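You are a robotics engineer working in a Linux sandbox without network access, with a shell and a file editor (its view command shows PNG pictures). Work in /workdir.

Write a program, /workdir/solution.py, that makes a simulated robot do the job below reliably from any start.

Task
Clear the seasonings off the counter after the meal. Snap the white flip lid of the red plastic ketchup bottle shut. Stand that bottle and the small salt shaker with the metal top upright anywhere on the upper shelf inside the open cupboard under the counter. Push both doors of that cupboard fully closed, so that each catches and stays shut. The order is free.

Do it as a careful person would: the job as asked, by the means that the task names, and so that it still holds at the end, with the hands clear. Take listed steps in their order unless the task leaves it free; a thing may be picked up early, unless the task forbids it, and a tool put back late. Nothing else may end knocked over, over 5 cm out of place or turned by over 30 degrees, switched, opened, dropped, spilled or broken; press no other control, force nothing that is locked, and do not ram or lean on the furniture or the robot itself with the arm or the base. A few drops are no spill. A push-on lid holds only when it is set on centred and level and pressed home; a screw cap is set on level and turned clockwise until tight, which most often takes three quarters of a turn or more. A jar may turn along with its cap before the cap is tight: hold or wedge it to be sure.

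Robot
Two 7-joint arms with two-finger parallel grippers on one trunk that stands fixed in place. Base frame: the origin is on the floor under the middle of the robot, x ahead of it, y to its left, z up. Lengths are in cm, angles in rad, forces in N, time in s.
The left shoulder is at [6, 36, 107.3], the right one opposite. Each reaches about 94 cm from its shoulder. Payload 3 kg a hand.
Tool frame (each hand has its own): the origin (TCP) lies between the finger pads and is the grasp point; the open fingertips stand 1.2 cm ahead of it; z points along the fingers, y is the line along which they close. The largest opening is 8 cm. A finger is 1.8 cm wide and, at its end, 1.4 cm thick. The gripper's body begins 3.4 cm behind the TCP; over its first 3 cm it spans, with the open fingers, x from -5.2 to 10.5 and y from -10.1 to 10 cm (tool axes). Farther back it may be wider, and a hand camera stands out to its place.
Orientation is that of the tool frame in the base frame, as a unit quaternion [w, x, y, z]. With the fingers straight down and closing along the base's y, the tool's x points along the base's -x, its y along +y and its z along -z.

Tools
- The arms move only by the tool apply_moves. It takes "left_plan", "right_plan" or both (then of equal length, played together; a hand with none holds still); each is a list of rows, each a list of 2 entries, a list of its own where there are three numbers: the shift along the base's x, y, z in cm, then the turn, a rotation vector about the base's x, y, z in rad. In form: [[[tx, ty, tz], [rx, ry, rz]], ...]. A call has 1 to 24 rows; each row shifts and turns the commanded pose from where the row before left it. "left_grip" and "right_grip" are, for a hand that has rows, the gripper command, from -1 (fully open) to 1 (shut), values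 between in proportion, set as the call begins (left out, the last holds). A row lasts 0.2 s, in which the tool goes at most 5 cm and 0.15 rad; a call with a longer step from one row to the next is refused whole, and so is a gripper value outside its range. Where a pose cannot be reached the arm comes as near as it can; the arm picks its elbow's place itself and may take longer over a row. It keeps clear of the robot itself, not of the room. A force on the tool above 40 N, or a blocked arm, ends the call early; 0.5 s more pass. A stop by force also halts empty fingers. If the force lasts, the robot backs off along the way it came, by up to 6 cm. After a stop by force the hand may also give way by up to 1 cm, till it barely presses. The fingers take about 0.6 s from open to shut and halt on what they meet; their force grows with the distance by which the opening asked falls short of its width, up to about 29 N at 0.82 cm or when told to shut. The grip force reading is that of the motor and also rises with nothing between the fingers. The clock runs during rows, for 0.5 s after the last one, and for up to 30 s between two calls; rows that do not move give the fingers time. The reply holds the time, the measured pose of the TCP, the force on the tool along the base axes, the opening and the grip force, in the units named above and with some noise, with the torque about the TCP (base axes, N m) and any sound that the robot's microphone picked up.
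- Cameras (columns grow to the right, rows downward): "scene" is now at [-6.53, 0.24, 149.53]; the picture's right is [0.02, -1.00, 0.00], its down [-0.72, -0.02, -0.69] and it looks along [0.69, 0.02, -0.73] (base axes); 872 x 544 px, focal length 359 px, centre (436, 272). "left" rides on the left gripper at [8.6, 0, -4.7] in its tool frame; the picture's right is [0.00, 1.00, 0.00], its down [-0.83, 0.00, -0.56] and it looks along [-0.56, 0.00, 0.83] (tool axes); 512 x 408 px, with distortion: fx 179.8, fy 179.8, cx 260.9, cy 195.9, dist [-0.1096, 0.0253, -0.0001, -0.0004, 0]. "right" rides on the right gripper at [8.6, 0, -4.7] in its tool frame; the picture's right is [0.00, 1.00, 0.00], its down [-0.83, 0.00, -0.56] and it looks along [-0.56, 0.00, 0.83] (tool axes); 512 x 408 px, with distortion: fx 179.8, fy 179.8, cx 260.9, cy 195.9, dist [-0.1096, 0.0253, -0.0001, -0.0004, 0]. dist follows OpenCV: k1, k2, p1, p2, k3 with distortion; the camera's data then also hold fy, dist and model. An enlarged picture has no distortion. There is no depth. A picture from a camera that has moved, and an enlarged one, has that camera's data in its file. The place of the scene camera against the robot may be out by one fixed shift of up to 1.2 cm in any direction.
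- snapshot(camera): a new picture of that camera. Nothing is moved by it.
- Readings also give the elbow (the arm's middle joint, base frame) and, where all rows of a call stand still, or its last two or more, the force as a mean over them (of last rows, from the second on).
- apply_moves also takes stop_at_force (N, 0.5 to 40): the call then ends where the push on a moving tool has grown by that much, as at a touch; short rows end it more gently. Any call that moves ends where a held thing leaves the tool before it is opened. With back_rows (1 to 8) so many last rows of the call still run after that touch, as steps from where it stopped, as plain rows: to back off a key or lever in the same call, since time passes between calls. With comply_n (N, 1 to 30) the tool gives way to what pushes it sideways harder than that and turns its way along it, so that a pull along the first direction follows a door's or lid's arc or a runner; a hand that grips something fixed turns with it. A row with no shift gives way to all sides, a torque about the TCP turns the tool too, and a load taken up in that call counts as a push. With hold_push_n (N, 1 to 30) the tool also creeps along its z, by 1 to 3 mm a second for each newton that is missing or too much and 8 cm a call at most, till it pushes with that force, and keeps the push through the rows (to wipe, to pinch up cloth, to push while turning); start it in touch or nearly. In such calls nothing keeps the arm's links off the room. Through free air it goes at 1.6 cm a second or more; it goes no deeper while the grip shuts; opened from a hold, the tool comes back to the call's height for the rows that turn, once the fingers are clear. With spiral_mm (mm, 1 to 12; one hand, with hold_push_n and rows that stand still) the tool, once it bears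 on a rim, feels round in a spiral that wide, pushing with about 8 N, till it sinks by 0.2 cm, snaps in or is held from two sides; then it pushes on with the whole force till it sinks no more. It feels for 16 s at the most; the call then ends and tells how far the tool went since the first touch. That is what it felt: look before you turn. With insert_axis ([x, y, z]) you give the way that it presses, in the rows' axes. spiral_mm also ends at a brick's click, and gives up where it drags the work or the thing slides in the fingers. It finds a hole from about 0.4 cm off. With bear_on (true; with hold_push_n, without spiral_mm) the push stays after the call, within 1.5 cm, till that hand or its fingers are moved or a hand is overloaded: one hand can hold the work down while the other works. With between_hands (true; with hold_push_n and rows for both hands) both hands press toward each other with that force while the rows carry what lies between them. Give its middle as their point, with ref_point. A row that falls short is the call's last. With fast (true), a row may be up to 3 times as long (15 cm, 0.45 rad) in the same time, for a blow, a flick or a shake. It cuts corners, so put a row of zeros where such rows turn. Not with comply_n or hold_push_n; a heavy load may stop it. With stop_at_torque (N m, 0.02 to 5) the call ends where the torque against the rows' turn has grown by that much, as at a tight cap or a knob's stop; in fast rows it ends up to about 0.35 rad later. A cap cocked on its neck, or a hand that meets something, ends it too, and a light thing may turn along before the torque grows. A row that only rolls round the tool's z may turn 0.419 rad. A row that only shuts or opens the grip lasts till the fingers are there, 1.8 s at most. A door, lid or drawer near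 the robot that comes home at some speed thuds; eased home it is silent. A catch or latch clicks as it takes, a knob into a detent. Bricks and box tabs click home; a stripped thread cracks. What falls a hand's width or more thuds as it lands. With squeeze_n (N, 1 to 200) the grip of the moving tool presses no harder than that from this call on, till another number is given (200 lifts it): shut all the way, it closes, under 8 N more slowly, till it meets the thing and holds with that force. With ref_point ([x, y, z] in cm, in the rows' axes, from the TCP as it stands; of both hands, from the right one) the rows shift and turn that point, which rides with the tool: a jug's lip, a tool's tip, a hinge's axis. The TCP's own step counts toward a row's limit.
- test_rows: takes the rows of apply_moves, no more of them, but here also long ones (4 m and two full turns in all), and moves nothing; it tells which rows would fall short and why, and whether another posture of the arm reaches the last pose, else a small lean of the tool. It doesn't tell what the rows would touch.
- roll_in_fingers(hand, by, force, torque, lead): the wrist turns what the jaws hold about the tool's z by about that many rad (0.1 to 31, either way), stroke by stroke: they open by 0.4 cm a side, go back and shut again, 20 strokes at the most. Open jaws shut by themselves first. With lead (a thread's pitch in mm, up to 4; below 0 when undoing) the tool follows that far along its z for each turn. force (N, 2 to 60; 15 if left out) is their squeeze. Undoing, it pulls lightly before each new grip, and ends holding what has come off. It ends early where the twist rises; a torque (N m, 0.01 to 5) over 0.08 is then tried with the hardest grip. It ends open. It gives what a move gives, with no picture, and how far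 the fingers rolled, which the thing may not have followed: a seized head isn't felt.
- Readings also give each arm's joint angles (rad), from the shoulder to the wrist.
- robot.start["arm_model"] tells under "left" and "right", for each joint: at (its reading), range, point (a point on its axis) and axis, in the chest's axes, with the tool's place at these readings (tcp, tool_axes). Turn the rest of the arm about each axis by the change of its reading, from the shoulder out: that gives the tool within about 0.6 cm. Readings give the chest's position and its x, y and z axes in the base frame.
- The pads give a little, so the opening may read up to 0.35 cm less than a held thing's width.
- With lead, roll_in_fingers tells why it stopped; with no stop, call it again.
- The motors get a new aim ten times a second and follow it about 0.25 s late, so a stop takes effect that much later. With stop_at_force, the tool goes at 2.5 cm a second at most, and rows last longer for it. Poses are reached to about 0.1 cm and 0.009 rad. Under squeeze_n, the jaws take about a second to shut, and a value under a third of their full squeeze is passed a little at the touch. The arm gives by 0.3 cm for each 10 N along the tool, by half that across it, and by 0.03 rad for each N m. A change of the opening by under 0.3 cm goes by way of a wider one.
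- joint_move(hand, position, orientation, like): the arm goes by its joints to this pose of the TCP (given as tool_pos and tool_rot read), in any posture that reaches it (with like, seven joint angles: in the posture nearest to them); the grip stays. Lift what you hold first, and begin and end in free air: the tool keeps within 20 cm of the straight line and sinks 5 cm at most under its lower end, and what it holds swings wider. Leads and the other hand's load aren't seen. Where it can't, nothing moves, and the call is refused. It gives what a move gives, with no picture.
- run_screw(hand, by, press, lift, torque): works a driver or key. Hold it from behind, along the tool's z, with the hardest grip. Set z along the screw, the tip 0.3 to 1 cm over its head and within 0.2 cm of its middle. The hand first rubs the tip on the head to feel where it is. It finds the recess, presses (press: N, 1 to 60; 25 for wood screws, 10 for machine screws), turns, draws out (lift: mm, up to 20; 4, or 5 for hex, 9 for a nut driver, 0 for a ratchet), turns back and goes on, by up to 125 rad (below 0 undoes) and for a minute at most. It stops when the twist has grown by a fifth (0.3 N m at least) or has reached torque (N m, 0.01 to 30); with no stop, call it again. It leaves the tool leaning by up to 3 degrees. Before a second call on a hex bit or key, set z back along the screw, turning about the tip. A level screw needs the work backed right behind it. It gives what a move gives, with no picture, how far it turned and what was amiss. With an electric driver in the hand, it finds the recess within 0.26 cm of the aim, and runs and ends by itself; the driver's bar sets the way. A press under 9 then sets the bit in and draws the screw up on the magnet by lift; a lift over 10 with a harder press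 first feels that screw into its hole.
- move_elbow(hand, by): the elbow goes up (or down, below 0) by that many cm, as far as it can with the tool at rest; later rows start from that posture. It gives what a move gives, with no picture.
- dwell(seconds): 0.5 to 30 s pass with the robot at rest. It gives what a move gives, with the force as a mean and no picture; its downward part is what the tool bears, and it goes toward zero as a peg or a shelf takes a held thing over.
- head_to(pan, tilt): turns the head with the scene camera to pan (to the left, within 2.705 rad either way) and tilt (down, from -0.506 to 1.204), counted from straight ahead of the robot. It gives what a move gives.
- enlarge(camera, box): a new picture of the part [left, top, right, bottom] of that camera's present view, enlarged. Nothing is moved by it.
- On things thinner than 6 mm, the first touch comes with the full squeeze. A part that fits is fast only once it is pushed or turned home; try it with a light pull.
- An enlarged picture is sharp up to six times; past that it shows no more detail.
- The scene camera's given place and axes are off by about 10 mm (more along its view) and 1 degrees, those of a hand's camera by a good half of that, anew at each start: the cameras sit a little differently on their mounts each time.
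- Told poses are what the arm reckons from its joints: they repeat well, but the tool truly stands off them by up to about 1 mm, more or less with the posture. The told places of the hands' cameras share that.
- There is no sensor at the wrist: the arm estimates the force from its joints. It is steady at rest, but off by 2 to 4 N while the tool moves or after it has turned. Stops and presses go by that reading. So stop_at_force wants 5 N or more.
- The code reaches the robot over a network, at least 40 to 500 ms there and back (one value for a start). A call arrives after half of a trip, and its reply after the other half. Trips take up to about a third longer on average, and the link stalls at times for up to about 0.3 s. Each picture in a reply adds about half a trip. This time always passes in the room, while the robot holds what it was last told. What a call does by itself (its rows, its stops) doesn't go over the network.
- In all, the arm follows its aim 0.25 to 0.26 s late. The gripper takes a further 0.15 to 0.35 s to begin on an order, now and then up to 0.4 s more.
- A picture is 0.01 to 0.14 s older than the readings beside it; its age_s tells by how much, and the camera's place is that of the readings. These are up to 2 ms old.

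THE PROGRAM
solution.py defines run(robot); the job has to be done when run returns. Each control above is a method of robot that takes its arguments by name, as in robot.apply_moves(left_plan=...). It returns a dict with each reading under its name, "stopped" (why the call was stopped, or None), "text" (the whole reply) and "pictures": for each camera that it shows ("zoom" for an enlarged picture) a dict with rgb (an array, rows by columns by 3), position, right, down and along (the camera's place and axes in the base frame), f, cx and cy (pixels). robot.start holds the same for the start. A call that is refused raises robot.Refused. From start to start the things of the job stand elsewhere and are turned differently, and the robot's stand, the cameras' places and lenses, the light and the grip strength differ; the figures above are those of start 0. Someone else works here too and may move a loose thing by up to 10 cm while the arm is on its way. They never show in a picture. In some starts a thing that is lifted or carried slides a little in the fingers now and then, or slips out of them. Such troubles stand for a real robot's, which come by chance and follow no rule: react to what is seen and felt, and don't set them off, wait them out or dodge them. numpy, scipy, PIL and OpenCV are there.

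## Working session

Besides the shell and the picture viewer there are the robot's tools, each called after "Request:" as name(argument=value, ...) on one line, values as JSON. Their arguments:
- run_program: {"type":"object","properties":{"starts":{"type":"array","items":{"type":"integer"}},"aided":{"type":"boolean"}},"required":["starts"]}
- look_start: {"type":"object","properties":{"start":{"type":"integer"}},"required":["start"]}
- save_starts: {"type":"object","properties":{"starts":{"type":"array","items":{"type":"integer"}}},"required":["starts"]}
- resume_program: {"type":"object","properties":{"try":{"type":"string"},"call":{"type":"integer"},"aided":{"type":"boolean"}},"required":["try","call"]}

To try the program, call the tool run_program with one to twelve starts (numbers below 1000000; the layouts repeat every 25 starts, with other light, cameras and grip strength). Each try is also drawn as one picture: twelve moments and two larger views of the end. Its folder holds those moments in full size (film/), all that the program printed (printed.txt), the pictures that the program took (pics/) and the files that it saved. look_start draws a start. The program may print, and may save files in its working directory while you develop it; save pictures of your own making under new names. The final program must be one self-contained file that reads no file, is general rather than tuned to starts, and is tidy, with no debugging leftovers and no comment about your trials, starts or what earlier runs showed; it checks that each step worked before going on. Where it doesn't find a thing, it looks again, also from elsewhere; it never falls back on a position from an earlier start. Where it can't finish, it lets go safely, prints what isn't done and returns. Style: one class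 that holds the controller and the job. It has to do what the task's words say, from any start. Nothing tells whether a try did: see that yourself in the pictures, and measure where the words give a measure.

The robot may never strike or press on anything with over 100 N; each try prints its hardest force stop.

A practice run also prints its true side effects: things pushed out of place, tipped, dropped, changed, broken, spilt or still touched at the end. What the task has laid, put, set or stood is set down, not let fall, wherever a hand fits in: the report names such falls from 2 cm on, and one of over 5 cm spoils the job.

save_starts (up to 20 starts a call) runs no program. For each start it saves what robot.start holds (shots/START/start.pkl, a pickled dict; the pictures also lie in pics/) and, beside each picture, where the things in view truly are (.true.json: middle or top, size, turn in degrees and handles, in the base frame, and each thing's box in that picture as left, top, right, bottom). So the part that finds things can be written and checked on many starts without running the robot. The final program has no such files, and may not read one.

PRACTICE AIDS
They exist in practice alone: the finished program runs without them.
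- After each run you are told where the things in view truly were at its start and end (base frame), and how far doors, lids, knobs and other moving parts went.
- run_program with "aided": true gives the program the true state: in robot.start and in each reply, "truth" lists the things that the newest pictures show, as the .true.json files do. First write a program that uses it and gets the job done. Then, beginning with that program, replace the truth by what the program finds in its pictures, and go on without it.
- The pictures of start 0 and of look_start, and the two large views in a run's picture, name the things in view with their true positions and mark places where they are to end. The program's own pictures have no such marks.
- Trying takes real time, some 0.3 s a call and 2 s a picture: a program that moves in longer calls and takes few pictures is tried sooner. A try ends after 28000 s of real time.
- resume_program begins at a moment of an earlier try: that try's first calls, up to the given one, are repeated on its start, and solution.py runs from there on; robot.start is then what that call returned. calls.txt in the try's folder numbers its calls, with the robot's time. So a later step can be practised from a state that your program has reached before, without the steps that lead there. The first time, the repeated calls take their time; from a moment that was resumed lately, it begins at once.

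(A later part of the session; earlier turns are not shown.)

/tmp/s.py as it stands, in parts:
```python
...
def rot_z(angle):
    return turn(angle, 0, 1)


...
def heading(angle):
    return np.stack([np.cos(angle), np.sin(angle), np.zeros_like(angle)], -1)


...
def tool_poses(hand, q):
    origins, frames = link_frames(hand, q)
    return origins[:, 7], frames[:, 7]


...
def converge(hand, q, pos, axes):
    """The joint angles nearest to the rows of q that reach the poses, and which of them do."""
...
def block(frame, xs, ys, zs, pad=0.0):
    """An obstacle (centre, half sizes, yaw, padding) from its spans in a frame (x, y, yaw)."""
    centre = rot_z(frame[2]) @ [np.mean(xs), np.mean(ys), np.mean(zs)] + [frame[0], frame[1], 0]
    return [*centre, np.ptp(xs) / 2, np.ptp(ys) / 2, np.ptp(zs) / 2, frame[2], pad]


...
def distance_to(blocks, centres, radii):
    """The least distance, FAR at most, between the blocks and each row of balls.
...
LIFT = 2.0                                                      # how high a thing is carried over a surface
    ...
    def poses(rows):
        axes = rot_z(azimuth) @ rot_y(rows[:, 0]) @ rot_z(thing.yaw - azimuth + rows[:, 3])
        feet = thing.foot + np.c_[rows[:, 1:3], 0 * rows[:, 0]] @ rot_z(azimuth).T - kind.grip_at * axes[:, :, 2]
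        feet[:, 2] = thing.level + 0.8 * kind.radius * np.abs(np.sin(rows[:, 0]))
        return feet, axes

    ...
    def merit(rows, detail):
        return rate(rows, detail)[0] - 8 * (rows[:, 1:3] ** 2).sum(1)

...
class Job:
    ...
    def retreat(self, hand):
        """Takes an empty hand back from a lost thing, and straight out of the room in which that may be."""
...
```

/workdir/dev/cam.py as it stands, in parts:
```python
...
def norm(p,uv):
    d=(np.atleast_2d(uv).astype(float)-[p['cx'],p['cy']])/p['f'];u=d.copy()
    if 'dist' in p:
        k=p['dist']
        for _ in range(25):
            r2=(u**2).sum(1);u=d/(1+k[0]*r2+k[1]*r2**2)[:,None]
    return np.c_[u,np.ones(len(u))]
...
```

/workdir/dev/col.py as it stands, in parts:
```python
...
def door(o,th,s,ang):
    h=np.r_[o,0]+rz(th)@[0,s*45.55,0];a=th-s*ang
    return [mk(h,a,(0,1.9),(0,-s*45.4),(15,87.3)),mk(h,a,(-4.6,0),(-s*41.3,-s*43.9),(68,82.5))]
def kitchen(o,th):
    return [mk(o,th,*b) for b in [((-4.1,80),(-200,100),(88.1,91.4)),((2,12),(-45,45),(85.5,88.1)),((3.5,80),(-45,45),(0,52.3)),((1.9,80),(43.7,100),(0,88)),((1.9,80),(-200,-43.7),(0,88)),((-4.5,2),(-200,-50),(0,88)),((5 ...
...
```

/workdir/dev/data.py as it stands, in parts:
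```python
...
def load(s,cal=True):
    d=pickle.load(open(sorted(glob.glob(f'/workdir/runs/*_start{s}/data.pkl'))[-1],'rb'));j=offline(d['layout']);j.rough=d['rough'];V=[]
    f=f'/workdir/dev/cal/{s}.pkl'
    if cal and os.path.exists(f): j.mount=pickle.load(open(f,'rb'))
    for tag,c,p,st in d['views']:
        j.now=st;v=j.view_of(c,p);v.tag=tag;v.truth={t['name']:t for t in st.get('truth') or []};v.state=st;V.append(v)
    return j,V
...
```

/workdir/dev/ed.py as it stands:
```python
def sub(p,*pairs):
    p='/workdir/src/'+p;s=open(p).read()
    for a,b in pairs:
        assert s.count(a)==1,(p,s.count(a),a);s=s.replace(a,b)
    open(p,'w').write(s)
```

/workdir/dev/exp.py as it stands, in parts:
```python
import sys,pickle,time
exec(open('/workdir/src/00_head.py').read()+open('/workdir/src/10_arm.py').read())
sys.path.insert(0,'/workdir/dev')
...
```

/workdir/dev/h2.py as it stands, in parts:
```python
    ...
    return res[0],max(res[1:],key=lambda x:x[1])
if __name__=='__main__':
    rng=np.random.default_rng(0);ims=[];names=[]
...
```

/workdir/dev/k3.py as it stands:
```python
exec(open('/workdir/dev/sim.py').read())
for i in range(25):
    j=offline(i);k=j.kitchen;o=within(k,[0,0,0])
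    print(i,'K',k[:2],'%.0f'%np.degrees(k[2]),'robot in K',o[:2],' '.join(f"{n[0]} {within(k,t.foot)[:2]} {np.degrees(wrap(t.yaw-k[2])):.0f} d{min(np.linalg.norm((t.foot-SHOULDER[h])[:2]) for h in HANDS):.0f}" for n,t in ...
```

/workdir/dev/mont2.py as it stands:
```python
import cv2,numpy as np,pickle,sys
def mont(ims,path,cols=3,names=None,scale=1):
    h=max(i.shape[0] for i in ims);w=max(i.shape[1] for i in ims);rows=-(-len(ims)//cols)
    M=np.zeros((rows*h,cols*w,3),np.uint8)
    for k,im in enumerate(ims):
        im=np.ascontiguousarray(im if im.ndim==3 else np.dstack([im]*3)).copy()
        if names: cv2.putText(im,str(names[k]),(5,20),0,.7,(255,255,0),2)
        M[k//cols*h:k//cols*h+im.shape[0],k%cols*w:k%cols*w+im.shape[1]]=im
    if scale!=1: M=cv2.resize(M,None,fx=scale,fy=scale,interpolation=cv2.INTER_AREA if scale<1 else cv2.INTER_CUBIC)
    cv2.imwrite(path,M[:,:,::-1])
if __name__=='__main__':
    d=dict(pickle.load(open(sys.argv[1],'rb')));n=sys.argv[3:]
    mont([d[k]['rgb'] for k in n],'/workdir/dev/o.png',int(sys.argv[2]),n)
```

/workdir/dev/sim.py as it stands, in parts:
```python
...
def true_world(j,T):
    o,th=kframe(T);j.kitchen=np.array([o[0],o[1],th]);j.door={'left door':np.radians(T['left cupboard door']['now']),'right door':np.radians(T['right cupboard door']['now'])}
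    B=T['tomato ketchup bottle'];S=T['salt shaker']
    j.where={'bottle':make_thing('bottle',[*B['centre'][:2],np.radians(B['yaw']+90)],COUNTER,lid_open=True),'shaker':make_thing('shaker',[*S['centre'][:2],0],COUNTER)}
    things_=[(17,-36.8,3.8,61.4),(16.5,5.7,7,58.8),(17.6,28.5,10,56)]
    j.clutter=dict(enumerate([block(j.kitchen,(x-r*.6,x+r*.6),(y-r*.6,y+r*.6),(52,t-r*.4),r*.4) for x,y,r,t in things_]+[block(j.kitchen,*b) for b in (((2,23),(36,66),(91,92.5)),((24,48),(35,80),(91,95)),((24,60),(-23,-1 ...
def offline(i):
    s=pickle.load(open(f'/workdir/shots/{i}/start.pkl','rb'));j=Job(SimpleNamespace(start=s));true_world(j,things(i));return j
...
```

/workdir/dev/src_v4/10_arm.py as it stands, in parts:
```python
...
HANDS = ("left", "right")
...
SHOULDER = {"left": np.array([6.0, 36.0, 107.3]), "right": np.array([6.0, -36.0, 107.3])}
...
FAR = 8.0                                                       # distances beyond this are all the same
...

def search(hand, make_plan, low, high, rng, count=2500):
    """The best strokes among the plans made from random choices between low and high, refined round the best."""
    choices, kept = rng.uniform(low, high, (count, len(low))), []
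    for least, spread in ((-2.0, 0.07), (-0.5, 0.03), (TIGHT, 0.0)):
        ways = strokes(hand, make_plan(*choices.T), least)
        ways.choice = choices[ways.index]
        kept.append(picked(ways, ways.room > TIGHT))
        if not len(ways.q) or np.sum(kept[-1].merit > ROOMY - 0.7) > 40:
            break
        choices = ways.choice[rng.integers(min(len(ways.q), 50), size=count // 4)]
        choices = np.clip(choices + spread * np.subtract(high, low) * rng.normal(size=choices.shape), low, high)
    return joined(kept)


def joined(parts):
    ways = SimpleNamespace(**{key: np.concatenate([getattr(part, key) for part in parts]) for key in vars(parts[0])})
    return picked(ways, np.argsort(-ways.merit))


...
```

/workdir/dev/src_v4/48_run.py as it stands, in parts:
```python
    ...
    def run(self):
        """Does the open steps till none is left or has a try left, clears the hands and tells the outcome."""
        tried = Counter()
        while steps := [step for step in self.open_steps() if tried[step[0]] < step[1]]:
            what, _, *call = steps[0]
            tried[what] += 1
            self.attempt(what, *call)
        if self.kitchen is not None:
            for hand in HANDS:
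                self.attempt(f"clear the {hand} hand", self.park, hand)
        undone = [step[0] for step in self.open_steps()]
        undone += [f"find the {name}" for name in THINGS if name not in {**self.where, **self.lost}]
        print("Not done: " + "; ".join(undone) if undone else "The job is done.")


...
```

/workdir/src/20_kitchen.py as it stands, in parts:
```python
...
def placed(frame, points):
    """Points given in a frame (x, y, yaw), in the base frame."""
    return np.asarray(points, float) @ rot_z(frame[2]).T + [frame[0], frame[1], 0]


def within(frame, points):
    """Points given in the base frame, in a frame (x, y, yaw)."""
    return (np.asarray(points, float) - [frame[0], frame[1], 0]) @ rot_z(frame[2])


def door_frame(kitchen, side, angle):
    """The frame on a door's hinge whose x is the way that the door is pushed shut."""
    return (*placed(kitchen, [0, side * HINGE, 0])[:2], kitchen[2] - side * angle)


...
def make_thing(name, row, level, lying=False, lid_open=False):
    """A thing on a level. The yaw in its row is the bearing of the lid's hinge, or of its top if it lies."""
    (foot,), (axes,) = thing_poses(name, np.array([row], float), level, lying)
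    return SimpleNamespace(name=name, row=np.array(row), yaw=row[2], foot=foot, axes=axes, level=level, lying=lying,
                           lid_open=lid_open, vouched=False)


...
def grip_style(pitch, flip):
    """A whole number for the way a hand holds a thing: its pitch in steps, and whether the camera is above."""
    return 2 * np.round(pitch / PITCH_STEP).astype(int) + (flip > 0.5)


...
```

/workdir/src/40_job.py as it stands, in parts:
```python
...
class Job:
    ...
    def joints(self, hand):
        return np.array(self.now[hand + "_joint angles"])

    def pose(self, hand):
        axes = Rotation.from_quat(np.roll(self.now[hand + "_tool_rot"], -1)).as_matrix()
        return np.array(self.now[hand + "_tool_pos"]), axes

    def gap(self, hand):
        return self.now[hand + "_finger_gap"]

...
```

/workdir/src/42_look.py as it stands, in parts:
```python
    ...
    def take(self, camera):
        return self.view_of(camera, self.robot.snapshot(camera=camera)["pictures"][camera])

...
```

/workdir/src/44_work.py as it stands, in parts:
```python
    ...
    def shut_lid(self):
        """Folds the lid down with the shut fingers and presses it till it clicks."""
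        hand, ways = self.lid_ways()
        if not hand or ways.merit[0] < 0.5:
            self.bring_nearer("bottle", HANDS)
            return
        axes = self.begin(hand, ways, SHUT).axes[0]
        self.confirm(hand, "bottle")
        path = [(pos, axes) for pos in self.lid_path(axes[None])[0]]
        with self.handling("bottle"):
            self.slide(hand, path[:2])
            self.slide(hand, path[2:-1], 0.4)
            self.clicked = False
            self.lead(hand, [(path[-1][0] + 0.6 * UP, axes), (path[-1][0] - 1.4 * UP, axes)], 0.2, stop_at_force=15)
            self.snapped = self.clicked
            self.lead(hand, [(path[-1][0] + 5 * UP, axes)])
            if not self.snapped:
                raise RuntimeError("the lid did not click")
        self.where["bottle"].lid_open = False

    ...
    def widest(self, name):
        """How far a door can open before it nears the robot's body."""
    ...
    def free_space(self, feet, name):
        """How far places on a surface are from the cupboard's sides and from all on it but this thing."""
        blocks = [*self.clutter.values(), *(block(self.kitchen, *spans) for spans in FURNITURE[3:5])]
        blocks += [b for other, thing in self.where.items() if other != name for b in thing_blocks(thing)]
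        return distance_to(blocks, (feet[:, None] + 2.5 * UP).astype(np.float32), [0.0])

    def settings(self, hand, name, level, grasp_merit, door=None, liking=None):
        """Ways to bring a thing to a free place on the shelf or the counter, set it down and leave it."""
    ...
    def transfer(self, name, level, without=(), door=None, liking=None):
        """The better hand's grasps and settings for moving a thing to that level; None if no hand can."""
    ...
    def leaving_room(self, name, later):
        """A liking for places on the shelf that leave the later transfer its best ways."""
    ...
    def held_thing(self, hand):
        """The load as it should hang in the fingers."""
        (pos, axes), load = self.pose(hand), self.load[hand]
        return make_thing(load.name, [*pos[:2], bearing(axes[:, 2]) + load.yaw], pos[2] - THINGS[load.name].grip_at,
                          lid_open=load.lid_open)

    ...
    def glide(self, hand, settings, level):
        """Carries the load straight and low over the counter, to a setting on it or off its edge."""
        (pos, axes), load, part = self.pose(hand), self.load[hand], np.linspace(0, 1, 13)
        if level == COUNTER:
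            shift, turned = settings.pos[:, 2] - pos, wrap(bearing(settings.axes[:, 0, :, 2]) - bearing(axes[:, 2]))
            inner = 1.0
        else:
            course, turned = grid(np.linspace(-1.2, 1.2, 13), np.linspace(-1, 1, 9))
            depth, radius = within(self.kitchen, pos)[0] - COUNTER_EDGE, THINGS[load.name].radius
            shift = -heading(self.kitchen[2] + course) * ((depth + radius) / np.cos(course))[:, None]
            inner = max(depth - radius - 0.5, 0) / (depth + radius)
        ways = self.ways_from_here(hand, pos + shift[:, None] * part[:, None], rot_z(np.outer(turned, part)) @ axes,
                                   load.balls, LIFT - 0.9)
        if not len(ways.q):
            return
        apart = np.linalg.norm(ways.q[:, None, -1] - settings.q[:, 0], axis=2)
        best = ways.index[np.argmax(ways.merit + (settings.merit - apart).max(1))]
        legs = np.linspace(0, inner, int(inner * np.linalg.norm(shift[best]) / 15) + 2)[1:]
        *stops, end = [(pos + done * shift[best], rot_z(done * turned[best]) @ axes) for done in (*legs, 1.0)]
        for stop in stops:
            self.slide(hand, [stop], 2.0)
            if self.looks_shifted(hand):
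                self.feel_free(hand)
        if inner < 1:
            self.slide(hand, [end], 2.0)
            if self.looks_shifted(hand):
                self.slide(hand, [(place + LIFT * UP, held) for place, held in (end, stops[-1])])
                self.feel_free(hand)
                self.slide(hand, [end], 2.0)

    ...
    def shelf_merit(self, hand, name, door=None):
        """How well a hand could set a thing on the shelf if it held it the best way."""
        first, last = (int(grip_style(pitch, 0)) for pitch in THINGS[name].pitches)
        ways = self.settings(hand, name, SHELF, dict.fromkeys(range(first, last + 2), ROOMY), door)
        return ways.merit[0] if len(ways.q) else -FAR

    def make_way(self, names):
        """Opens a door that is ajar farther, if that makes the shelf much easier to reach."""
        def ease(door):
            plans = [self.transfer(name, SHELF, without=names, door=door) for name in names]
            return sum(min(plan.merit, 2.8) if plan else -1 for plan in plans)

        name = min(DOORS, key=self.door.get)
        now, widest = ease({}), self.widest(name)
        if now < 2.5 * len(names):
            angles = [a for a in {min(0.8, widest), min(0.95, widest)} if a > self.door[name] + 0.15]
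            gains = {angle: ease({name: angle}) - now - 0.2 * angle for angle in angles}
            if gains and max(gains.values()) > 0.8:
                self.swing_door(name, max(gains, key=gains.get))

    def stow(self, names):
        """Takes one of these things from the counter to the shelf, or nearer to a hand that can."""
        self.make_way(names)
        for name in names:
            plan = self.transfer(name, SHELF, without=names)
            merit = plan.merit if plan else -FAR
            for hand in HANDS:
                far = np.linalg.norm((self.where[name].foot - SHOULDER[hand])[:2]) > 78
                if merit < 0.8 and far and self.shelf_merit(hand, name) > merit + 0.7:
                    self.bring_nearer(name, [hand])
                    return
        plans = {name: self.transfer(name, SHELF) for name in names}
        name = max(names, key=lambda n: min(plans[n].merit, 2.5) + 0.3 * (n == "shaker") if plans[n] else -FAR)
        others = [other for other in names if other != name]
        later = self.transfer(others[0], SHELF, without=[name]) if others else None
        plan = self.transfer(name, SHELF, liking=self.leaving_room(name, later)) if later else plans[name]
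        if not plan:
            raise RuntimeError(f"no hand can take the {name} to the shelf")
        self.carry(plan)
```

```bash
cd /workdir; export OMP_NUM_THREADS=1 OPENBLAS_NUM_THREADS=1; cat > dev/mc.py <<'EOF'
"""planners on random layouts, with a kinematic stand-in"""
exec(open('/workdir/dev/sim.py').read())
class Refused(Exception): pass
BASE=[offline(i) for i in range(25)]
STARTS=[{k:v for k,v in j.now.items() if k!='pictures'} for j in BASE];KS=[j.kitchen.copy() for j in BASE];del BASE
class Fake(Job):
    def put(s,hand,q):
        p,a=tool_poses(hand,q);s.now[hand+'_joint angles']=list(q);s.now[hand+'_tool_pos']=list(p[0]);s.now[hand+'_tool_rot']=list(np.roll(Rotation.from_matrix(a[0]).as_quat(),1))
    def grip(s,hand,o): s.now[hand+'_finger_gap']=o
    def take_hold(s,hand,name): s.now[hand+'_finger_gap']=3.8
    def swing_arm(s,hand,q,splits=2): s.put(hand,q)
    def lead(s,hand,poses,pace=1.5,**o):
        s.parked.discard(hand);pos,axes=s.pose(hand);q=s.joints(hand)[None];f=o.get('stop_at_force');touch=(f==15 or f==12 and pace==.2)
        if touch: poses=[(poses[-1][0]+(1.4*UP if f==15 else -2*heading(s.kitchen[2])),poses[-1][1])]
        for p,a in poses:
            tw=Rotation.from_matrix(a@axes.T).as_rotvec();n=int(max(np.linalg.norm(p-pos)/3,np.linalg.norm(tw)/.1))+1
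            for t in np.linspace(0,1,n+1)[1:]:
                q,ok=converge(hand,q,(pos+t*(p-pos))[None],(Rotation.from_rotvec(tw*t).as_matrix()@axes)[None])
            pos,axes=p,a
        s.put(hand,q[0]);s.clicked|=touch;return touch
    def lower(s,hand,level):
        h=s.held_thing(hand).level;floor=COUNTER if h>80 else SHELF;pos,axes=s.pose(hand);s.lead(hand,[(pos+(max(level,floor)-h)*UP,axes)]);return level<floor
    def take(s,c): return None
    def confirm(s,hand,name): pass
    def looks_shifted(s,hand): return False
    def check_door(s,name): s.doubted.remove(name)
    def find_again(s,name):
        for hand in HANDS: s.retreat(hand)
        s.where[name]=s.lost.pop(name)
    def bring_nearer(s,name,hands): s.notes.append('near-'+name[0]);Job.bring_nearer(s,name,hands)
    def carry(s,plan): s.notes.append('%s%s%.1f'%(plan.name[0],plan.hand[0],plan.merit));Job.carry(s,plan)
    def swing_door(s,name,goal):
        if goal>s.door[name]: s.notes.append('open%.0f'%np.degrees(goal))
        Job.swing_door(s,name,goal)
    def attempt(s,what,method,*a):
        try: method(*a)
        except (RuntimeError,ValueError) as e: s.notes.append('!!'+what[:9]+':'+str(e)[:60])
def layout(n):
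    r=np.random.default_rng(n+5000)
    while True:
        i=r.integers(25);k=KS[i].copy();k[:2]+=rot_z(k[2])[:2,:2]@(5*r.integers(-1,2,2))
        o=within(k,[0,0,0])
        if not -87<o[0]<-46: continue
        arc=np.array([placed(door_frame(k,side,a),[[0,-side*DOOR_WIDTH,72],[-4.6,-side*43,72],[0,-side*38,72]]) for side,top in((1,.35),(-1,1.571)) for a in np.linspace(0,top,30)])
        if distance_to(OWN_BLOCKS,arc.astype(np.float32),np.zeros(3)).min()>0.5 and distance_to([block(k,*FURNITURE[0])],np.float32([[[16.9,49,90],[16.9,-49,90]]]),np.zeros(2))[0]>2: break
    j=Fake(SimpleNamespace(start=dict(STARTS[i]),Refused=Refused));j.notes=[];j.kitchen=k;j.door={'left door':np.radians(20),'right door':np.pi/2};j.surveyed=True
    things_=[(17,-36.8,3.8,61.4),(16.5,5.7,7,58.8),(17.6,28.5,10,56)]
    j.clutter=dict(enumerate([block(j.kitchen,(x-r_*.6,x+r_*.6),(y-r_*.6,y+r_*.6),(52,max(t,62)-r_*.4),r_*.4+1.5) for x,y,r_,t in things_]+[block(j.kitchen,*b) for b in (((2,23),(36,66),(91,95)),((24,48),(35,80),(91,95)),((24,60),(-23,-15),(91,95)),((25,52),(-120,-24),(91,95)))]))
    for name in THINGS:
        while True:
            f=placed(k,[r.uniform(-.7,34),r.uniform(-31,31),COUNTER])
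            if j.free_space(f[None],name)[0]>THINGS[name].radius+1 and min(np.linalg.norm((f-SHOULDER[h])[:2]) for h in HANDS)<92 and all(np.linalg.norm(f-t.foot)>9.5 for t in j.where.values()): break
        j.where[name]=make_thing(name,[*f[:2],r.uniform(-np.pi,np.pi)],COUNTER,lid_open=name=='bottle')
    j.about=f"{n} R{o[:2].round()} {np.degrees(k[2]):.0f} "+' '.join(f"{m[0]}{within(k,t.foot)[:2].round()}" for m,t in j.where.items())
    return j
if __name__=='__main__':
    import io,contextlib
    for n in (range(int(sys.argv[1]),int(sys.argv[2])) if len(sys.argv)==3 else map(int,sys.argv[2:])):
        j=layout(n);t=time.time();b=io.StringIO()
        with contextlib.redirect_stdout(b): j.run()
        notes=Counter(j.notes)
        print(j.about,' '.join(k+(f'x{v}' if v>1 else '') for k,v in notes.items()),'|',b.getvalue().strip().replace('The job is done.','OK'),'%.0fs'%(time.time()-t),flush=True)
EOF
timeout 560 python dev/mc.py 0 30
```

```text
0 R[-71.  18.] -0 b[  0. -20.] s[12. 12.] sr3.8 br3.9 | OK 13s
1 R[-71. -22.] -0 b[20. 17.] s[ 4. 21.] sl3.2 bl3.7 | OK 12s
2 R[-56.  23.] 45 b[  8. -21.] s[ 9. -8.] open45 sl3.6 bl3.2 | OK 21s
3 R[-66.  -7.] -0 b[ 17. -13.] s[22. 13.] open46 sl2.6 br3.7 | OK 26s
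4 R[-66. -22.] -0 b[5. 9.] s[13. -8.] sl3.7 bl4.0 | OK 25s
5 R[-61.  33.] -0 b[8. 5.] s[  3. -24.] sr3.6 br4.0 | OK 25s
6 R[-71. -12.] -0 b[16. -3.] s[  4. -25.] near-b bl3.3 open46 sr3.3 bl3.4 | OK 36s
7 R[-76. -22.] -0 b[3. 4.] s[ 0. 21.] open54 bl3.6 !!put the s:no hand can take the shaker to the shelfx6 | Not done: put the shaker on the shelf 28s
8 R[-76.  -7.] 45 b[25. 11.] s[11. 23.] sl4.0 bl4.0 | OK 18s
9 R[-76.  -7.] 45 b[ 13. -23.] s[29. 18.] sl4.0 bl4.0 | OK 20s
10 R[-66. -17.] -0 b[18. 13.] s[5. 1.] sr3.5 bl3.5 | OK 27s
11 R[-71.  23.] -0 b[ 6. 31.] s[7. 7.] sr3.7 br3.9 | OK 23s
12 R[-71. -17.] -0 b[ 8. -3.] s[ 5. 28.] sl2.6 br3.4 | OK 22s
13 R[-71. -17.] -0 b[  9. -18.] s[4. 9.] sr2.8 br3.7 | OK 25s
14 R[-66. -27.] -0 b[22.  3.] s[ 6. 21.] sl3.9 bl4.0 | OK 20s
15 R[-71. -12.] -0 b[14. -7.] s[ 2. 23.] open54 br3.5 sl1.0 | OK 23s
16 R[-61.  28.] 45 b[ 9. 11.] s[29. 24.] open46 sl2.2 bl2.9 | OK 24s
17 R[-61.  28.] -0 b[21.  2.] s[ 18. -26.] sr3.6 br3.9 | OK 20s
18 R[-56.  43.] 45 b[  6. -18.] s[ 6. -3.] open54 near-b br4.0 bl0.3 !!put the s:no hand can take the shaker to the shelfx6 | Not done: put the shaker on the shelf 30s
19 R[-76.  28.] -0 b[8. 7.] s[15. -5.] sr3.1 br3.8 | OK 12s
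20 R[-66. -27.] -0 b[30. -3.] s[ 16. -20.] near-b bl3.9 sl3.8 bl4.0 | OK 19s
21 R[-81. -12.] 45 b[ 7. 14.] s[21. 16.] bl3.6 sl4.0 | OK 13s
22 R[-66. -22.] -0 b[11. -8.] s[4. 4.] sl3.5 bl4.0 | OK 18s
23 R[-66.  38.] 45 b[ 1. -6.] s[13. -9.] open54 near-s sl3.6 bl1.9 !!put the s:no hand can take the shaker to the shelfx6 | Not done: put the shaker on the shelf 20s
24 R[-76. -17.] -0 b[ 10. -10.] s[10.  2.] near-s sl2.7 br1.7 !!put the s:no hand can take the shaker to the shelf sr-0.7 | OK 23s
25 R[-86.  -2.] 45 b[32.  4.] s[14. -8.] sl3.8 bl4.0 | OK 9s
```

```bash
cd /workdir; export OMP_NUM_THREADS=1 OPENBLAS_NUM_THREADS=1; cat > dev/mc2.py <<'EOF'
__name__='x';exec(open('/workdir/dev/mc.py').read())
for n in map(int,sys.argv[1:]):
    j=layout(n);j.where['bottle'].lid_open=False;print(j.about,'widest %.0f'%np.degrees(j.widest('left door')))
    for a in (20,46,54,70,90):
        if a>np.degrees(j.widest('left door'))+1: break
        d={'left door':np.radians(a)};o=f'  {a} '
        for name in THINGS:
            first,last=(int(grip_style(p,0)) for p in THINGS[name].pitches)
            for h in HANDS:
                w=j.settings(h,name,SHELF,dict.fromkeys(range(first,last+2),ROOMY),d)
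                o+=f'| {name[0]}{h[0]} '+(f'{w.merit[0]:4.1f} room {w.room[0]:.1f} at {within(j.kitchen,w.foot[0])[:2].round()} ' if len(w.q) else ' none ')
        print(o,flush=True)
EOF
timeout 560 python dev/mc2.py 7 18 23 24 15
```

```text
7 R[-76. -22.] -0 b[3. 4.] s[ 0. 21.] widest 90
  20 | bl  2.4 room 3.1 at [ 10. -13.] | br  1.6 room 3.5 at [  8. -24.] | sl  none | sr  none 
  46 | bl  3.7 room 4.0 at [ 10. -10.] | br  2.0 room 4.0 at [  8. -25.] | sl -0.0 room 2.0 at [ 6. -6.] | sr  none 
  54 | bl  3.6 room 4.0 at [ 10. -11.] | br  1.5 room 2.9 at [  9. -25.] | sl -0.2 room 1.8 at [ 6. -6.] | sr  none 
  70 | bl  3.6 room 4.0 at [ 10. -11.] | br  1.7 room 3.6 at [  8. -25.] | sl  none | sr  none 
  90 | bl  3.6 room 4.0 at [ 10. -10.] | br  1.8 room 3.8 at [  8. -24.] | sl  0.4 room 2.6 at [ 6. -6.] | sr  none 
18 R[-56.  43.] 45 b[  6. -18.] s[ 6. -3.] widest 65
  20 | bl  none | br  none | sl  none | sr  none 
  46 | bl -0.2 room 1.5 at [  8. -10.] | br  none | sl  none | sr  none 
  54 | bl  1.3 room 2.3 at [ 10. -10.] | br  none | sl  none | sr  none 
23 R[-66.  38.] 45 b[ 1. -6.] s[13. -9.] widest 69
  20 | bl  none | br  none | sl  none | sr  none 
  46 | bl  1.6 room 2.3 at [ 10. -11.] | br  none | sl  none | sr  none 
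  54 | bl  2.1 room 3.8 at [  9. -11.] | br  none | sl -2.1 room 1.2 at [ 6. -4.] | sr  none 
  70 | bl  2.7 room 4.0 at [ 9. -9.] | br  none | sl  none | sr  none 
24 R[-76. -17.] -0 b[ 10. -10.] s[10.  2.] widest 90
  20 | bl  0.1 room 1.1 at [  9. -11.] | br  3.3 room 4.0 at [ 10. -22.] | sl  none | sr -0.6 room 1.4 at [  6. -32.] 
  46 | bl  3.4 room 4.0 at [ 10. -10.] | br  3.4 room 4.0 at [ 10. -23.] | sl  none | sr  none 
  54 | bl  3.4 room 4.0 at [ 10. -10.] | br  3.3 room 4.0 at [ 10. -24.] | sl  none | sr  none 
  70 | bl  3.4 room 4.0 at [ 10. -11.] | br  3.4 room 4.0 at [ 10. -23.] | sl  none | sr -0.4 room 1.6 at [  6. -32.] 
  90 | bl  3.5 room 4.0 at [ 10. -10.] | br  3.3 room 4.0 at [ 10. -24.] | sl  none | sr  none 
15 R[-71. -12.] -0 b[14. -7.] s[ 2. 23.] widest 90
  20 | bl  1.2 room 1.9 at [ 10. -11.] | br  3.9 room 4.0 at [ 10. -21.] | sl  none | sr  3.6 room 4.0 at [  8. -27.] 
  46 | bl  3.6 room 4.0 at [ 10. -11.] | br  3.9 room 4.0 at [ 10. -21.] | sl  1.3 room 3.3 at [  6. -10.] | sr  3.6 room 4.0 at [  8. -29.] 
  54 | bl  3.7 room 4.0 at [ 10. -11.] | br  3.9 room 4.0 at [ 10. -20.] | sl  1.5 room 3.5 at [ 6. -8.] | sr  3.5 room 4.0 at [  8. -25.] 
  70 | bl  3.7 room 4.0 at [ 10. -11.] | br  4.0 room 4.0 at [ 10. -24.] | sl  1.3 room 3.3 at [ 6. -9.] | sr  3.6 room 4.0 at [  8. -27.] 
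  90 | bl  3.7 room 4.0 at [ 10. -11.] | br  4.0 room 4.0 at [ 10. -24.] | sl  1.5 room 3.3 at [ 7. -7.] | sr  3.6 room 4.0 at [  8. -29.] 
```

```bash
cd /workdir; export OMP_NUM_THREADS=1 OPENBLAS_NUM_THREADS=1; cat > /tmp/e.py <<'EOF'
import sys; sys.path.insert(0,'/workdir/dev')
from ed import sub
sub('10_arm.py',
('''def search(hand, make_plan, low, high, rng, count=2500):
    """The best strokes among the plans made from random choices between low and high, refined round the best."""
    choices, kept = rng.uniform(low, high, (count, len(low))), []
''','''def search(hand, make_plan, low, high, rng, count=2500, draws=4):
    """The best strokes among the plans made from random choices between low and high, refined round the best."""
    for _ in range(draws):
        ways = refine(hand, make_plan, low, high, rng, count)
        if len(ways.q):
            break
    return ways


def refine(hand, make_plan, low, high, rng, count):
    choices, kept = rng.uniform(low, high, (count, len(low))), []
'''))
EOF
cp -r src dev/src_v5; python /tmp/e.py; time timeout 560 python dev/mc2.py 7 24
```

```text
7 R[-76. -22.] -0 b[3. 4.] s[ 0. 21.] widest 90
  20 | bl  2.4 room 3.1 at [ 10. -13.] | br  1.6 room 3.5 at [  8. -24.] | sl  none | sr  none 
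  46 | bl  3.6 room 4.0 at [ 10. -11.] | br  0.5 room 2.5 at [  8. -26.] | sl  0.0 room 2.0 at [ 6. -6.] | sr  none 
  54 | bl  3.6 room 4.0 at [ 10. -10.] | br  1.5 room 3.3 at [  9. -24.] | sl -0.1 room 1.9 at [ 6. -6.] | sr  none 
  70 | bl  3.6 room 4.0 at [ 10. -12.] | br  1.8 room 3.8 at [  8. -26.] | sl -0.0 room 2.0 at [ 6. -7.] | sr  none 
  90 | bl  3.6 room 4.0 at [ 10. -12.] | br  1.5 room 3.1 at [  9. -24.] | sl  0.2 room 2.7 at [ 6. -6.] | sr  none 
24 R[-76. -17.] -0 b[ 10. -10.] s[10.  2.] widest 90
  20 | bl  0.1 room 1.1 at [  9. -11.] | br  3.3 room 4.0 at [ 10. -22.] | sl  none | sr -0.5 room 1.7 at [  6. -34.] 
  46 | bl  3.4 room 4.0 at [ 10. -10.] | br  3.4 room 4.0 at [ 10. -24.] | sl  none | sr -0.9 room 1.1 at [  6. -32.] 
  54 | bl  3.4 room 4.0 at [ 10. -10.] | br  3.4 room 4.0 at [ 10. -23.] | sl  none | sr -0.6 room 1.4 at [  6. -32.] 
  70 | bl  3.5 room 4.0 at [ 10. -10.] | br  3.4 room 4.0 at [ 10. -23.] | sl  none | sr -0.5 room 1.5 at [  6. -33.] 
  90 | bl  3.3 room 4.0 at [ 10. -11.] | br  3.4 room 4.0 at [ 10. -23.] | sl  none | sr -0.6 room 1.5 at [  6. -33.] 
real	0m6.490s
user	0m6.321s
sys	0m0.161s
```

```bash
cd /workdir; export OMP_NUM_THREADS=1 OPENBLAS_NUM_THREADS=1; sed -i 's/@(5\*r.integers(-1,2,2))/@(5*r.integers(-1,2,2)*(n<100))/' dev/mc.py; (python dev/mc.py - 7 15 18 23 24 > dev/mc.txt; python dev/mc.py 100 220 >> dev/mc.txt) 2>&1; grep -c OK dev/mc.txt
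```

```text
Still running in the background as job /tmp/bash_jobs.1000/f5e5669f117f (pid 12193).
```

```bash
cd /workdir; ls /tmp/bash_jobs.1000/f5e5669f117f; ps aux | grep mc.py | head -3; cat dev/mc.txt | cut -c1-230
```

```text
pid
stderr
stdout
waiter
agent    12220  0.0  0.0   4320  2648 ?        S    13:38   0:00 grep mc.py
7 R[-76. -22.] -0 b[3. 4.] s[ 0. 21.] open46 bl2.4 sl-0.7 | OK 18s
15 R[-71. -12.] -0 b[14. -7.] s[ 2. 23.] open54 br3.5 sl1.0 | OK 21s
18 R[-56.  43.] 45 b[  6. -18.] s[ 6. -3.] open54 bl1.1 !!put the s:no hand can take the shaker to the shelfx6 | Not done: put the shaker on the shelf 37s
23 R[-66.  38.] 45 b[ 1. -6.] s[13. -9.] open54 bl2.6 !!put the s:no hand can take the shaker to the shelfx6 | Not done: put the shaker on the shelf 19s
24 R[-76. -17.] -0 b[ 10. -10.] s[10.  2.] near-s sl2.7 br2.7 !!put the s:no hand can take the shaker to the shelfx6 | Not done: put the shaker on the shelf 45s
100 R[-71.  33.] 90 b[23. 27.] s[ 2. -3.] sl3.9 bl3.9 | OK 15s
101 R[-76.   8.] -0 b[19. 29.] s[ 8. 30.] near-b bl2.4 near-s sl2.1 sr3.0 br3.9 | OK 36s
102 R[-56.  28.] 45 b[  8. -11.] s[34. -4.] open46 sl2.5 bl2.7 | OK 39s
103 R[-76. -12.] 45 b[ 11. -24.] s[24. 20.] sl3.8 bl4.0 | OK 19s
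104 R[-66. -12.] -0 b[23. 15.] s[  5. -26.] sr3.5 bl2.8 | OK 23s
105 R[-66. -12.] -0 b[22. 26.] s[20.  1.] sl3.3 bl3.3 | OK 23s
106 R[-71.  23.] -0 b[ 2. -2.] s[  3. -17.] sr3.7 br3.9 | OK 22s
107 R[-66. -22.] -0 b[10. 25.] s[12. -8.] sl3.8 bl4.0 | OK 21s
108 R[-56.  28.] 45 b[34. 13.] s[-0.  4.] open46 sl2.5 bl2.7 | OK 28s
109 R[-56.  28.] 45 b[-0. 19.] s[10.  9.] open50 sl1.9 bl2.0 | OK 30s
110 R[-66. -12.] -0 b[20. -7.] s[  3. -19.] near-b bl3.9 sr3.6 bl2.8 | OK 29s
111 R[-66. -12.] -0 b[ 4. 30.] s[ 14. -20.] sr3.6 bl3.0 | OK 23s
112 R[-56.  38.] 45 b[18.  6.] s[21. 20.] open54 bl-0.4 !!put the s:no hand can take the shaker to the shelfx6 | Not done: put the shaker on the shelf 32s
113 R[-71. -17.] -0 b[16. -1.] s[-1. 22.] sl2.5 bl3.3 | OK 17s
114 R[-76. -12.] 45 b[8. 7.] s[31. 11.] sl3.9 bl4.0 | OK 18s
115 R[-76. -12.] 45 b[24. 15.] s[ 11. -24.] sl3.8 bl4.0 | OK 14s
116 R[-66. -32.] -0 b[15.  7.] s[ 9. 23.] sl3.9 bl4.0 | OK 15s
117 R[-66. -22.] -0 b[  2. -14.] s[-1. 23.] sl3.5 bl3.9 | OK 17s
118 R[-71.  23.] -0 b[ 8. 14.] s[7. 0.] sr3.8 br4.0 | OK 15s
119 R[-66. -22.] -0 b[14.  3.] s[  7. -21.] sl3.7 bl4.0 | OK 15s
120 R[-81.  -7.] 45 b[32. 19.] s[23.  1.] sl3.9 bl4.0 | OK 16s
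121 R[-56.  28.] 45 b[32. -2.] s[ 20. -14.] open46 sl3.4 bl2.1 | OK 24s
122 R[-56.  38.] 45 b[27. -5.] s[11. 27.] open54 sl-1.5 bl-1.4 | OK 21s
123 R[-66. -12.] -0 b[14. 25.] s[12. 15.] sl3.3 bl3.3 | OK 17s
124 R[-56.  28.] 45 b[ 18. -25.] s[23.  7.] open46 sl2.9 bl2.1 | OK 24s
125 R[-56.  28.] 45 b[  4. -20.] s[22. -7.] open46 sl2.7 bl3.1 | OK 33s
126 R[-66. -22.] -0 b[2. 3.] s[ 21. -11.] sl2.4 bl4.0 | OK 25s
127 R[-71.  23.] -0 b[ 10. -27.] s[  4. -17.] sr3.7 br3.9 | OK 21s
128 R[-56.  38.] 45 b[25. -1.] s[  9. -19.] open46 bl-1.1 sl-1.5 | OK 22s
129 R[-66. -12.] -0 b[17. -2.] s[ -1. -14.] sr3.7 br3.9 | OK 31s
130 R[-71. -17.] -0 b[17.  7.] s[  8. -30.] sr3.0 bl3.0 | OK 23s
131 R[-66. -22.] -0 b[12. 13.] s[ 2. 28.] sl3.6 bl4.0 | OK 26s
132 R[-66.  28.] -0 b[26. 10.] s[14. -7.] sr3.7 br3.9 | OK 28s
133 R[-76.   8.] -0 b[11. -5.] s[ 20. -14.] br3.2 sr3.4 | OK 17s
134 R[-66. -32.] -0 b[ -0. -24.] s[25. 15.] sl3.6 bl4.0 | OK 29s
135 R[-81.  -7.] 45 b[15. 17.] s[  7. -31.] sl4.0 bl4.0 | OK 17s
136 R[-66. -32.] -0 b[14. -3.] s[ 16. -17.] sl3.9 bl4.0 | OK 20s
137 R[-66. -32.] -0 b[13. 11.] s[16.  2.] sl3.6 bl4.0 | OK 16s
```

```bash
cd /workdir; export OMP_NUM_THREADS=1 OPENBLAS_NUM_THREADS=1; kill -- -$(cat /tmp/bash_jobs.1000/f5e5669f117f/pid); python - <<'EOF'
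s=open('/workdir/src/44_work.py').read()
i=s.index('    def make_way(self, names):')
s=s[:i]+'''    def make_way(self, names):
        """Opens a door that is ajar farther, if that makes the shelf much easier to reach."""
        def total(door):
            return sum(max(ease(self.transfer(name, SHELF, without=names, door=door)), -3) for name in names)

        name = min(DOORS, key=self.door.get)
        now, widest = total({}), self.widest(name)
        if now < 2.5 * len(names):
            angles = [a for a in {min(0.8, widest), min(0.95, widest)} if a > self.door[name] + 0.15]
            gains = {angle: total({name: angle}) - now - 0.2 * angle for angle in angles}
            if gains and max(gains.values()) > 0.8:
                self.swing_door(name, max(gains, key=gains.get))

    def stow(self, names):
        """Takes one of these things from the counter to the shelf, or nearer to a hand that can.

        The shaker needs more room for the hand, so it goes first unless the bottle is in its way."""
        self.make_way(names)
        alone = {name: self.transfer(name, SHELF, without=names) for name in names}
        for name, hand in itertools.product(names, HANDS):
            far = np.linalg.norm((self.where[name].foot - SHOULDER[hand])[:2]) > 78
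            if far and ease(alone[name]) < 0.8 and self.shelf_merit(hand, name) > ease(alone[name]) + 0.7:
                self.bring_nearer(name, [hand])
                return
        plans = {name: self.transfer(name, SHELF) for name in names}
        name = max(names, key=lambda n: ease(plans[n]) - ease(alone[n]) + 0.6 * (n == "shaker") if plans[n] else -FAR)
        plan = plans[name]
        for other in names:
            if other != name and alone[other]:
                plan = self.transfer(name, SHELF, liking=self.leaving_room(name, alone[other]))
        if not plan:
            raise RuntimeError(f"no hand can take the {name} to the shelf")
        self.carry(plan)
'''
open('/workdir/src/44_work.py','w').write(s)
import sys; sys.path.insert(0,'/workdir/dev')
from ed import sub
sub('10_arm.py',('''def joined(parts):''','''def ease(plan):
    """A plan's merit, up to that of an easy one; the least of all if there is no plan."""
    return min(plan.merit, 2.8) if plan else -FAR


def joined(parts):'''))
EOF
timeout 560 python dev/mc.py - 7 15 18 23 24 101 109 112 122 128 126 133 110 | cut -c1-230
```

```text
7 R[-76. -22.] -0 b[3. 4.] s[ 0. 21.] open46 sl-0.4 bl3.4 | OK 17s
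15 R[-71. -12.] -0 b[14. -7.] s[ 2. 23.] open54 sl1.1 br3.6 | OK 26s
18 R[-56.  43.] 45 b[  6. -18.] s[ 6. -3.] open54 bl-0.8 !!put the b:no route for carrying the bottlex2 bl0.6 !!put the b:no hand can take the shaker to the shelf near-b bl3.7 bl1.1 !!put the s:no hand can take the shaker to the s
23 R[-66.  38.] 45 b[ 1. -6.] s[13. -9.] open54 bl0.8 !!put the s:no hand can take the shaker to the shelfx6 | Not done: put the shaker on the shelf 26s
24 R[-76. -17.] -0 b[ 10. -10.] s[10.  2.] near-s sl2.7 !!put the b:no hand can take the shaker to the shelf sr-1.0 br3.0 | OK 34s
101 R[-76.   8.] -0 b[19. 29.] s[ 8. 30.] near-b bl2.4 near-s sl2.1 sr3.1 br3.9 | OK 25s
109 R[-56.  28.] 45 b[-0. 19.] s[10.  9.] open50 sl1.9 bl2.0 | OK 27s
112 R[-56.  38.] 45 b[18.  6.] s[21. 20.] open54 sl-1.2 !!put the b:no hand can take the bottle to the shelfx2 bl-3.1 | OK 23s
122 R[-56.  38.] 45 b[27. -5.] s[11. 27.] open54 sl-1.2 bl-2.2 | OK 21s
128 R[-56.  38.] 45 b[25. -1.] s[  9. -19.] open46 sl-0.7 near-b bl4.0 bl-0.9 | OK 18s
126 R[-66. -22.] -0 b[2. 3.] s[ 21. -11.] sl2.5 bl3.9 | OK 22s
133 R[-76.   8.] -0 b[11. -5.] s[ 20. -14.] br3.1 sr3.4 | OK 14s
110 R[-66. -12.] -0 b[20. -7.] s[  3. -19.] near-b bl3.9 sr3.6 bl3.0 | OK 27s
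```

```bash
cd /workdir; export OMP_NUM_THREADS=1 OPENBLAS_NUM_THREADS=1; cat > /tmp/e.py <<'EOF'
import sys; sys.path.insert(0,'/workdir/dev')
from ed import sub
sub('44_work.py',
('''                                   load.balls, LIFT - 0.9)
''','''                                   load.balls, LIFT - 0.9, -np.linalg.norm(shift, axis=1) / 20)
'''))
EOF
python /tmp/e.py; cat src/*.py > /tmp/s.py; awk 'length>120' /tmp/s.py; timeout 400 python dev/mc.py - 100 101 102 104 110 112 120 121 132 136 | cut -c1-230; cat solution.py
```

```text
100 R[-71.  33.] 90 b[23. 27.] s[ 2. -3.] sl4.0 bl3.9 | OK 14s
101 R[-76.   8.] -0 b[19. 29.] s[ 8. 30.] near-b bl2.4 near-s sl2.0 sr3.1 br3.8 | OK 31s
102 R[-56.  28.] 45 b[  8. -11.] s[34. -4.] open46 sl2.3 bl3.3 | OK 30s
104 R[-66. -12.] -0 b[23. 15.] s[  5. -26.] sr3.5 bl2.9 | OK 23s
110 R[-66. -12.] -0 b[20. -7.] s[  3. -19.] near-b bl3.9 sr3.6 br3.6 | OK 35s
112 R[-56.  38.] 45 b[18.  6.] s[21. 20.] open54 sl-1.2 !!put the b:no hand can take the bottle to the shelfx2 bl-3.1 | OK 22s
120 R[-81.  -7.] 45 b[32. 19.] s[23.  1.] sl4.0 bl4.0 | OK 15s
121 R[-56.  28.] 45 b[32. -2.] s[ 20. -14.] open46 sl3.2 bl3.3 | OK 20s
132 R[-66.  28.] -0 b[26. 10.] s[14. -7.] sr3.8 br3.9 | OK 18s
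136 R[-66. -32.] -0 b[14. -3.] s[ 16. -17.] sl3.9 bl4.0 | OK 17s
exec(open('/workdir/dev/logged.py').read())
```

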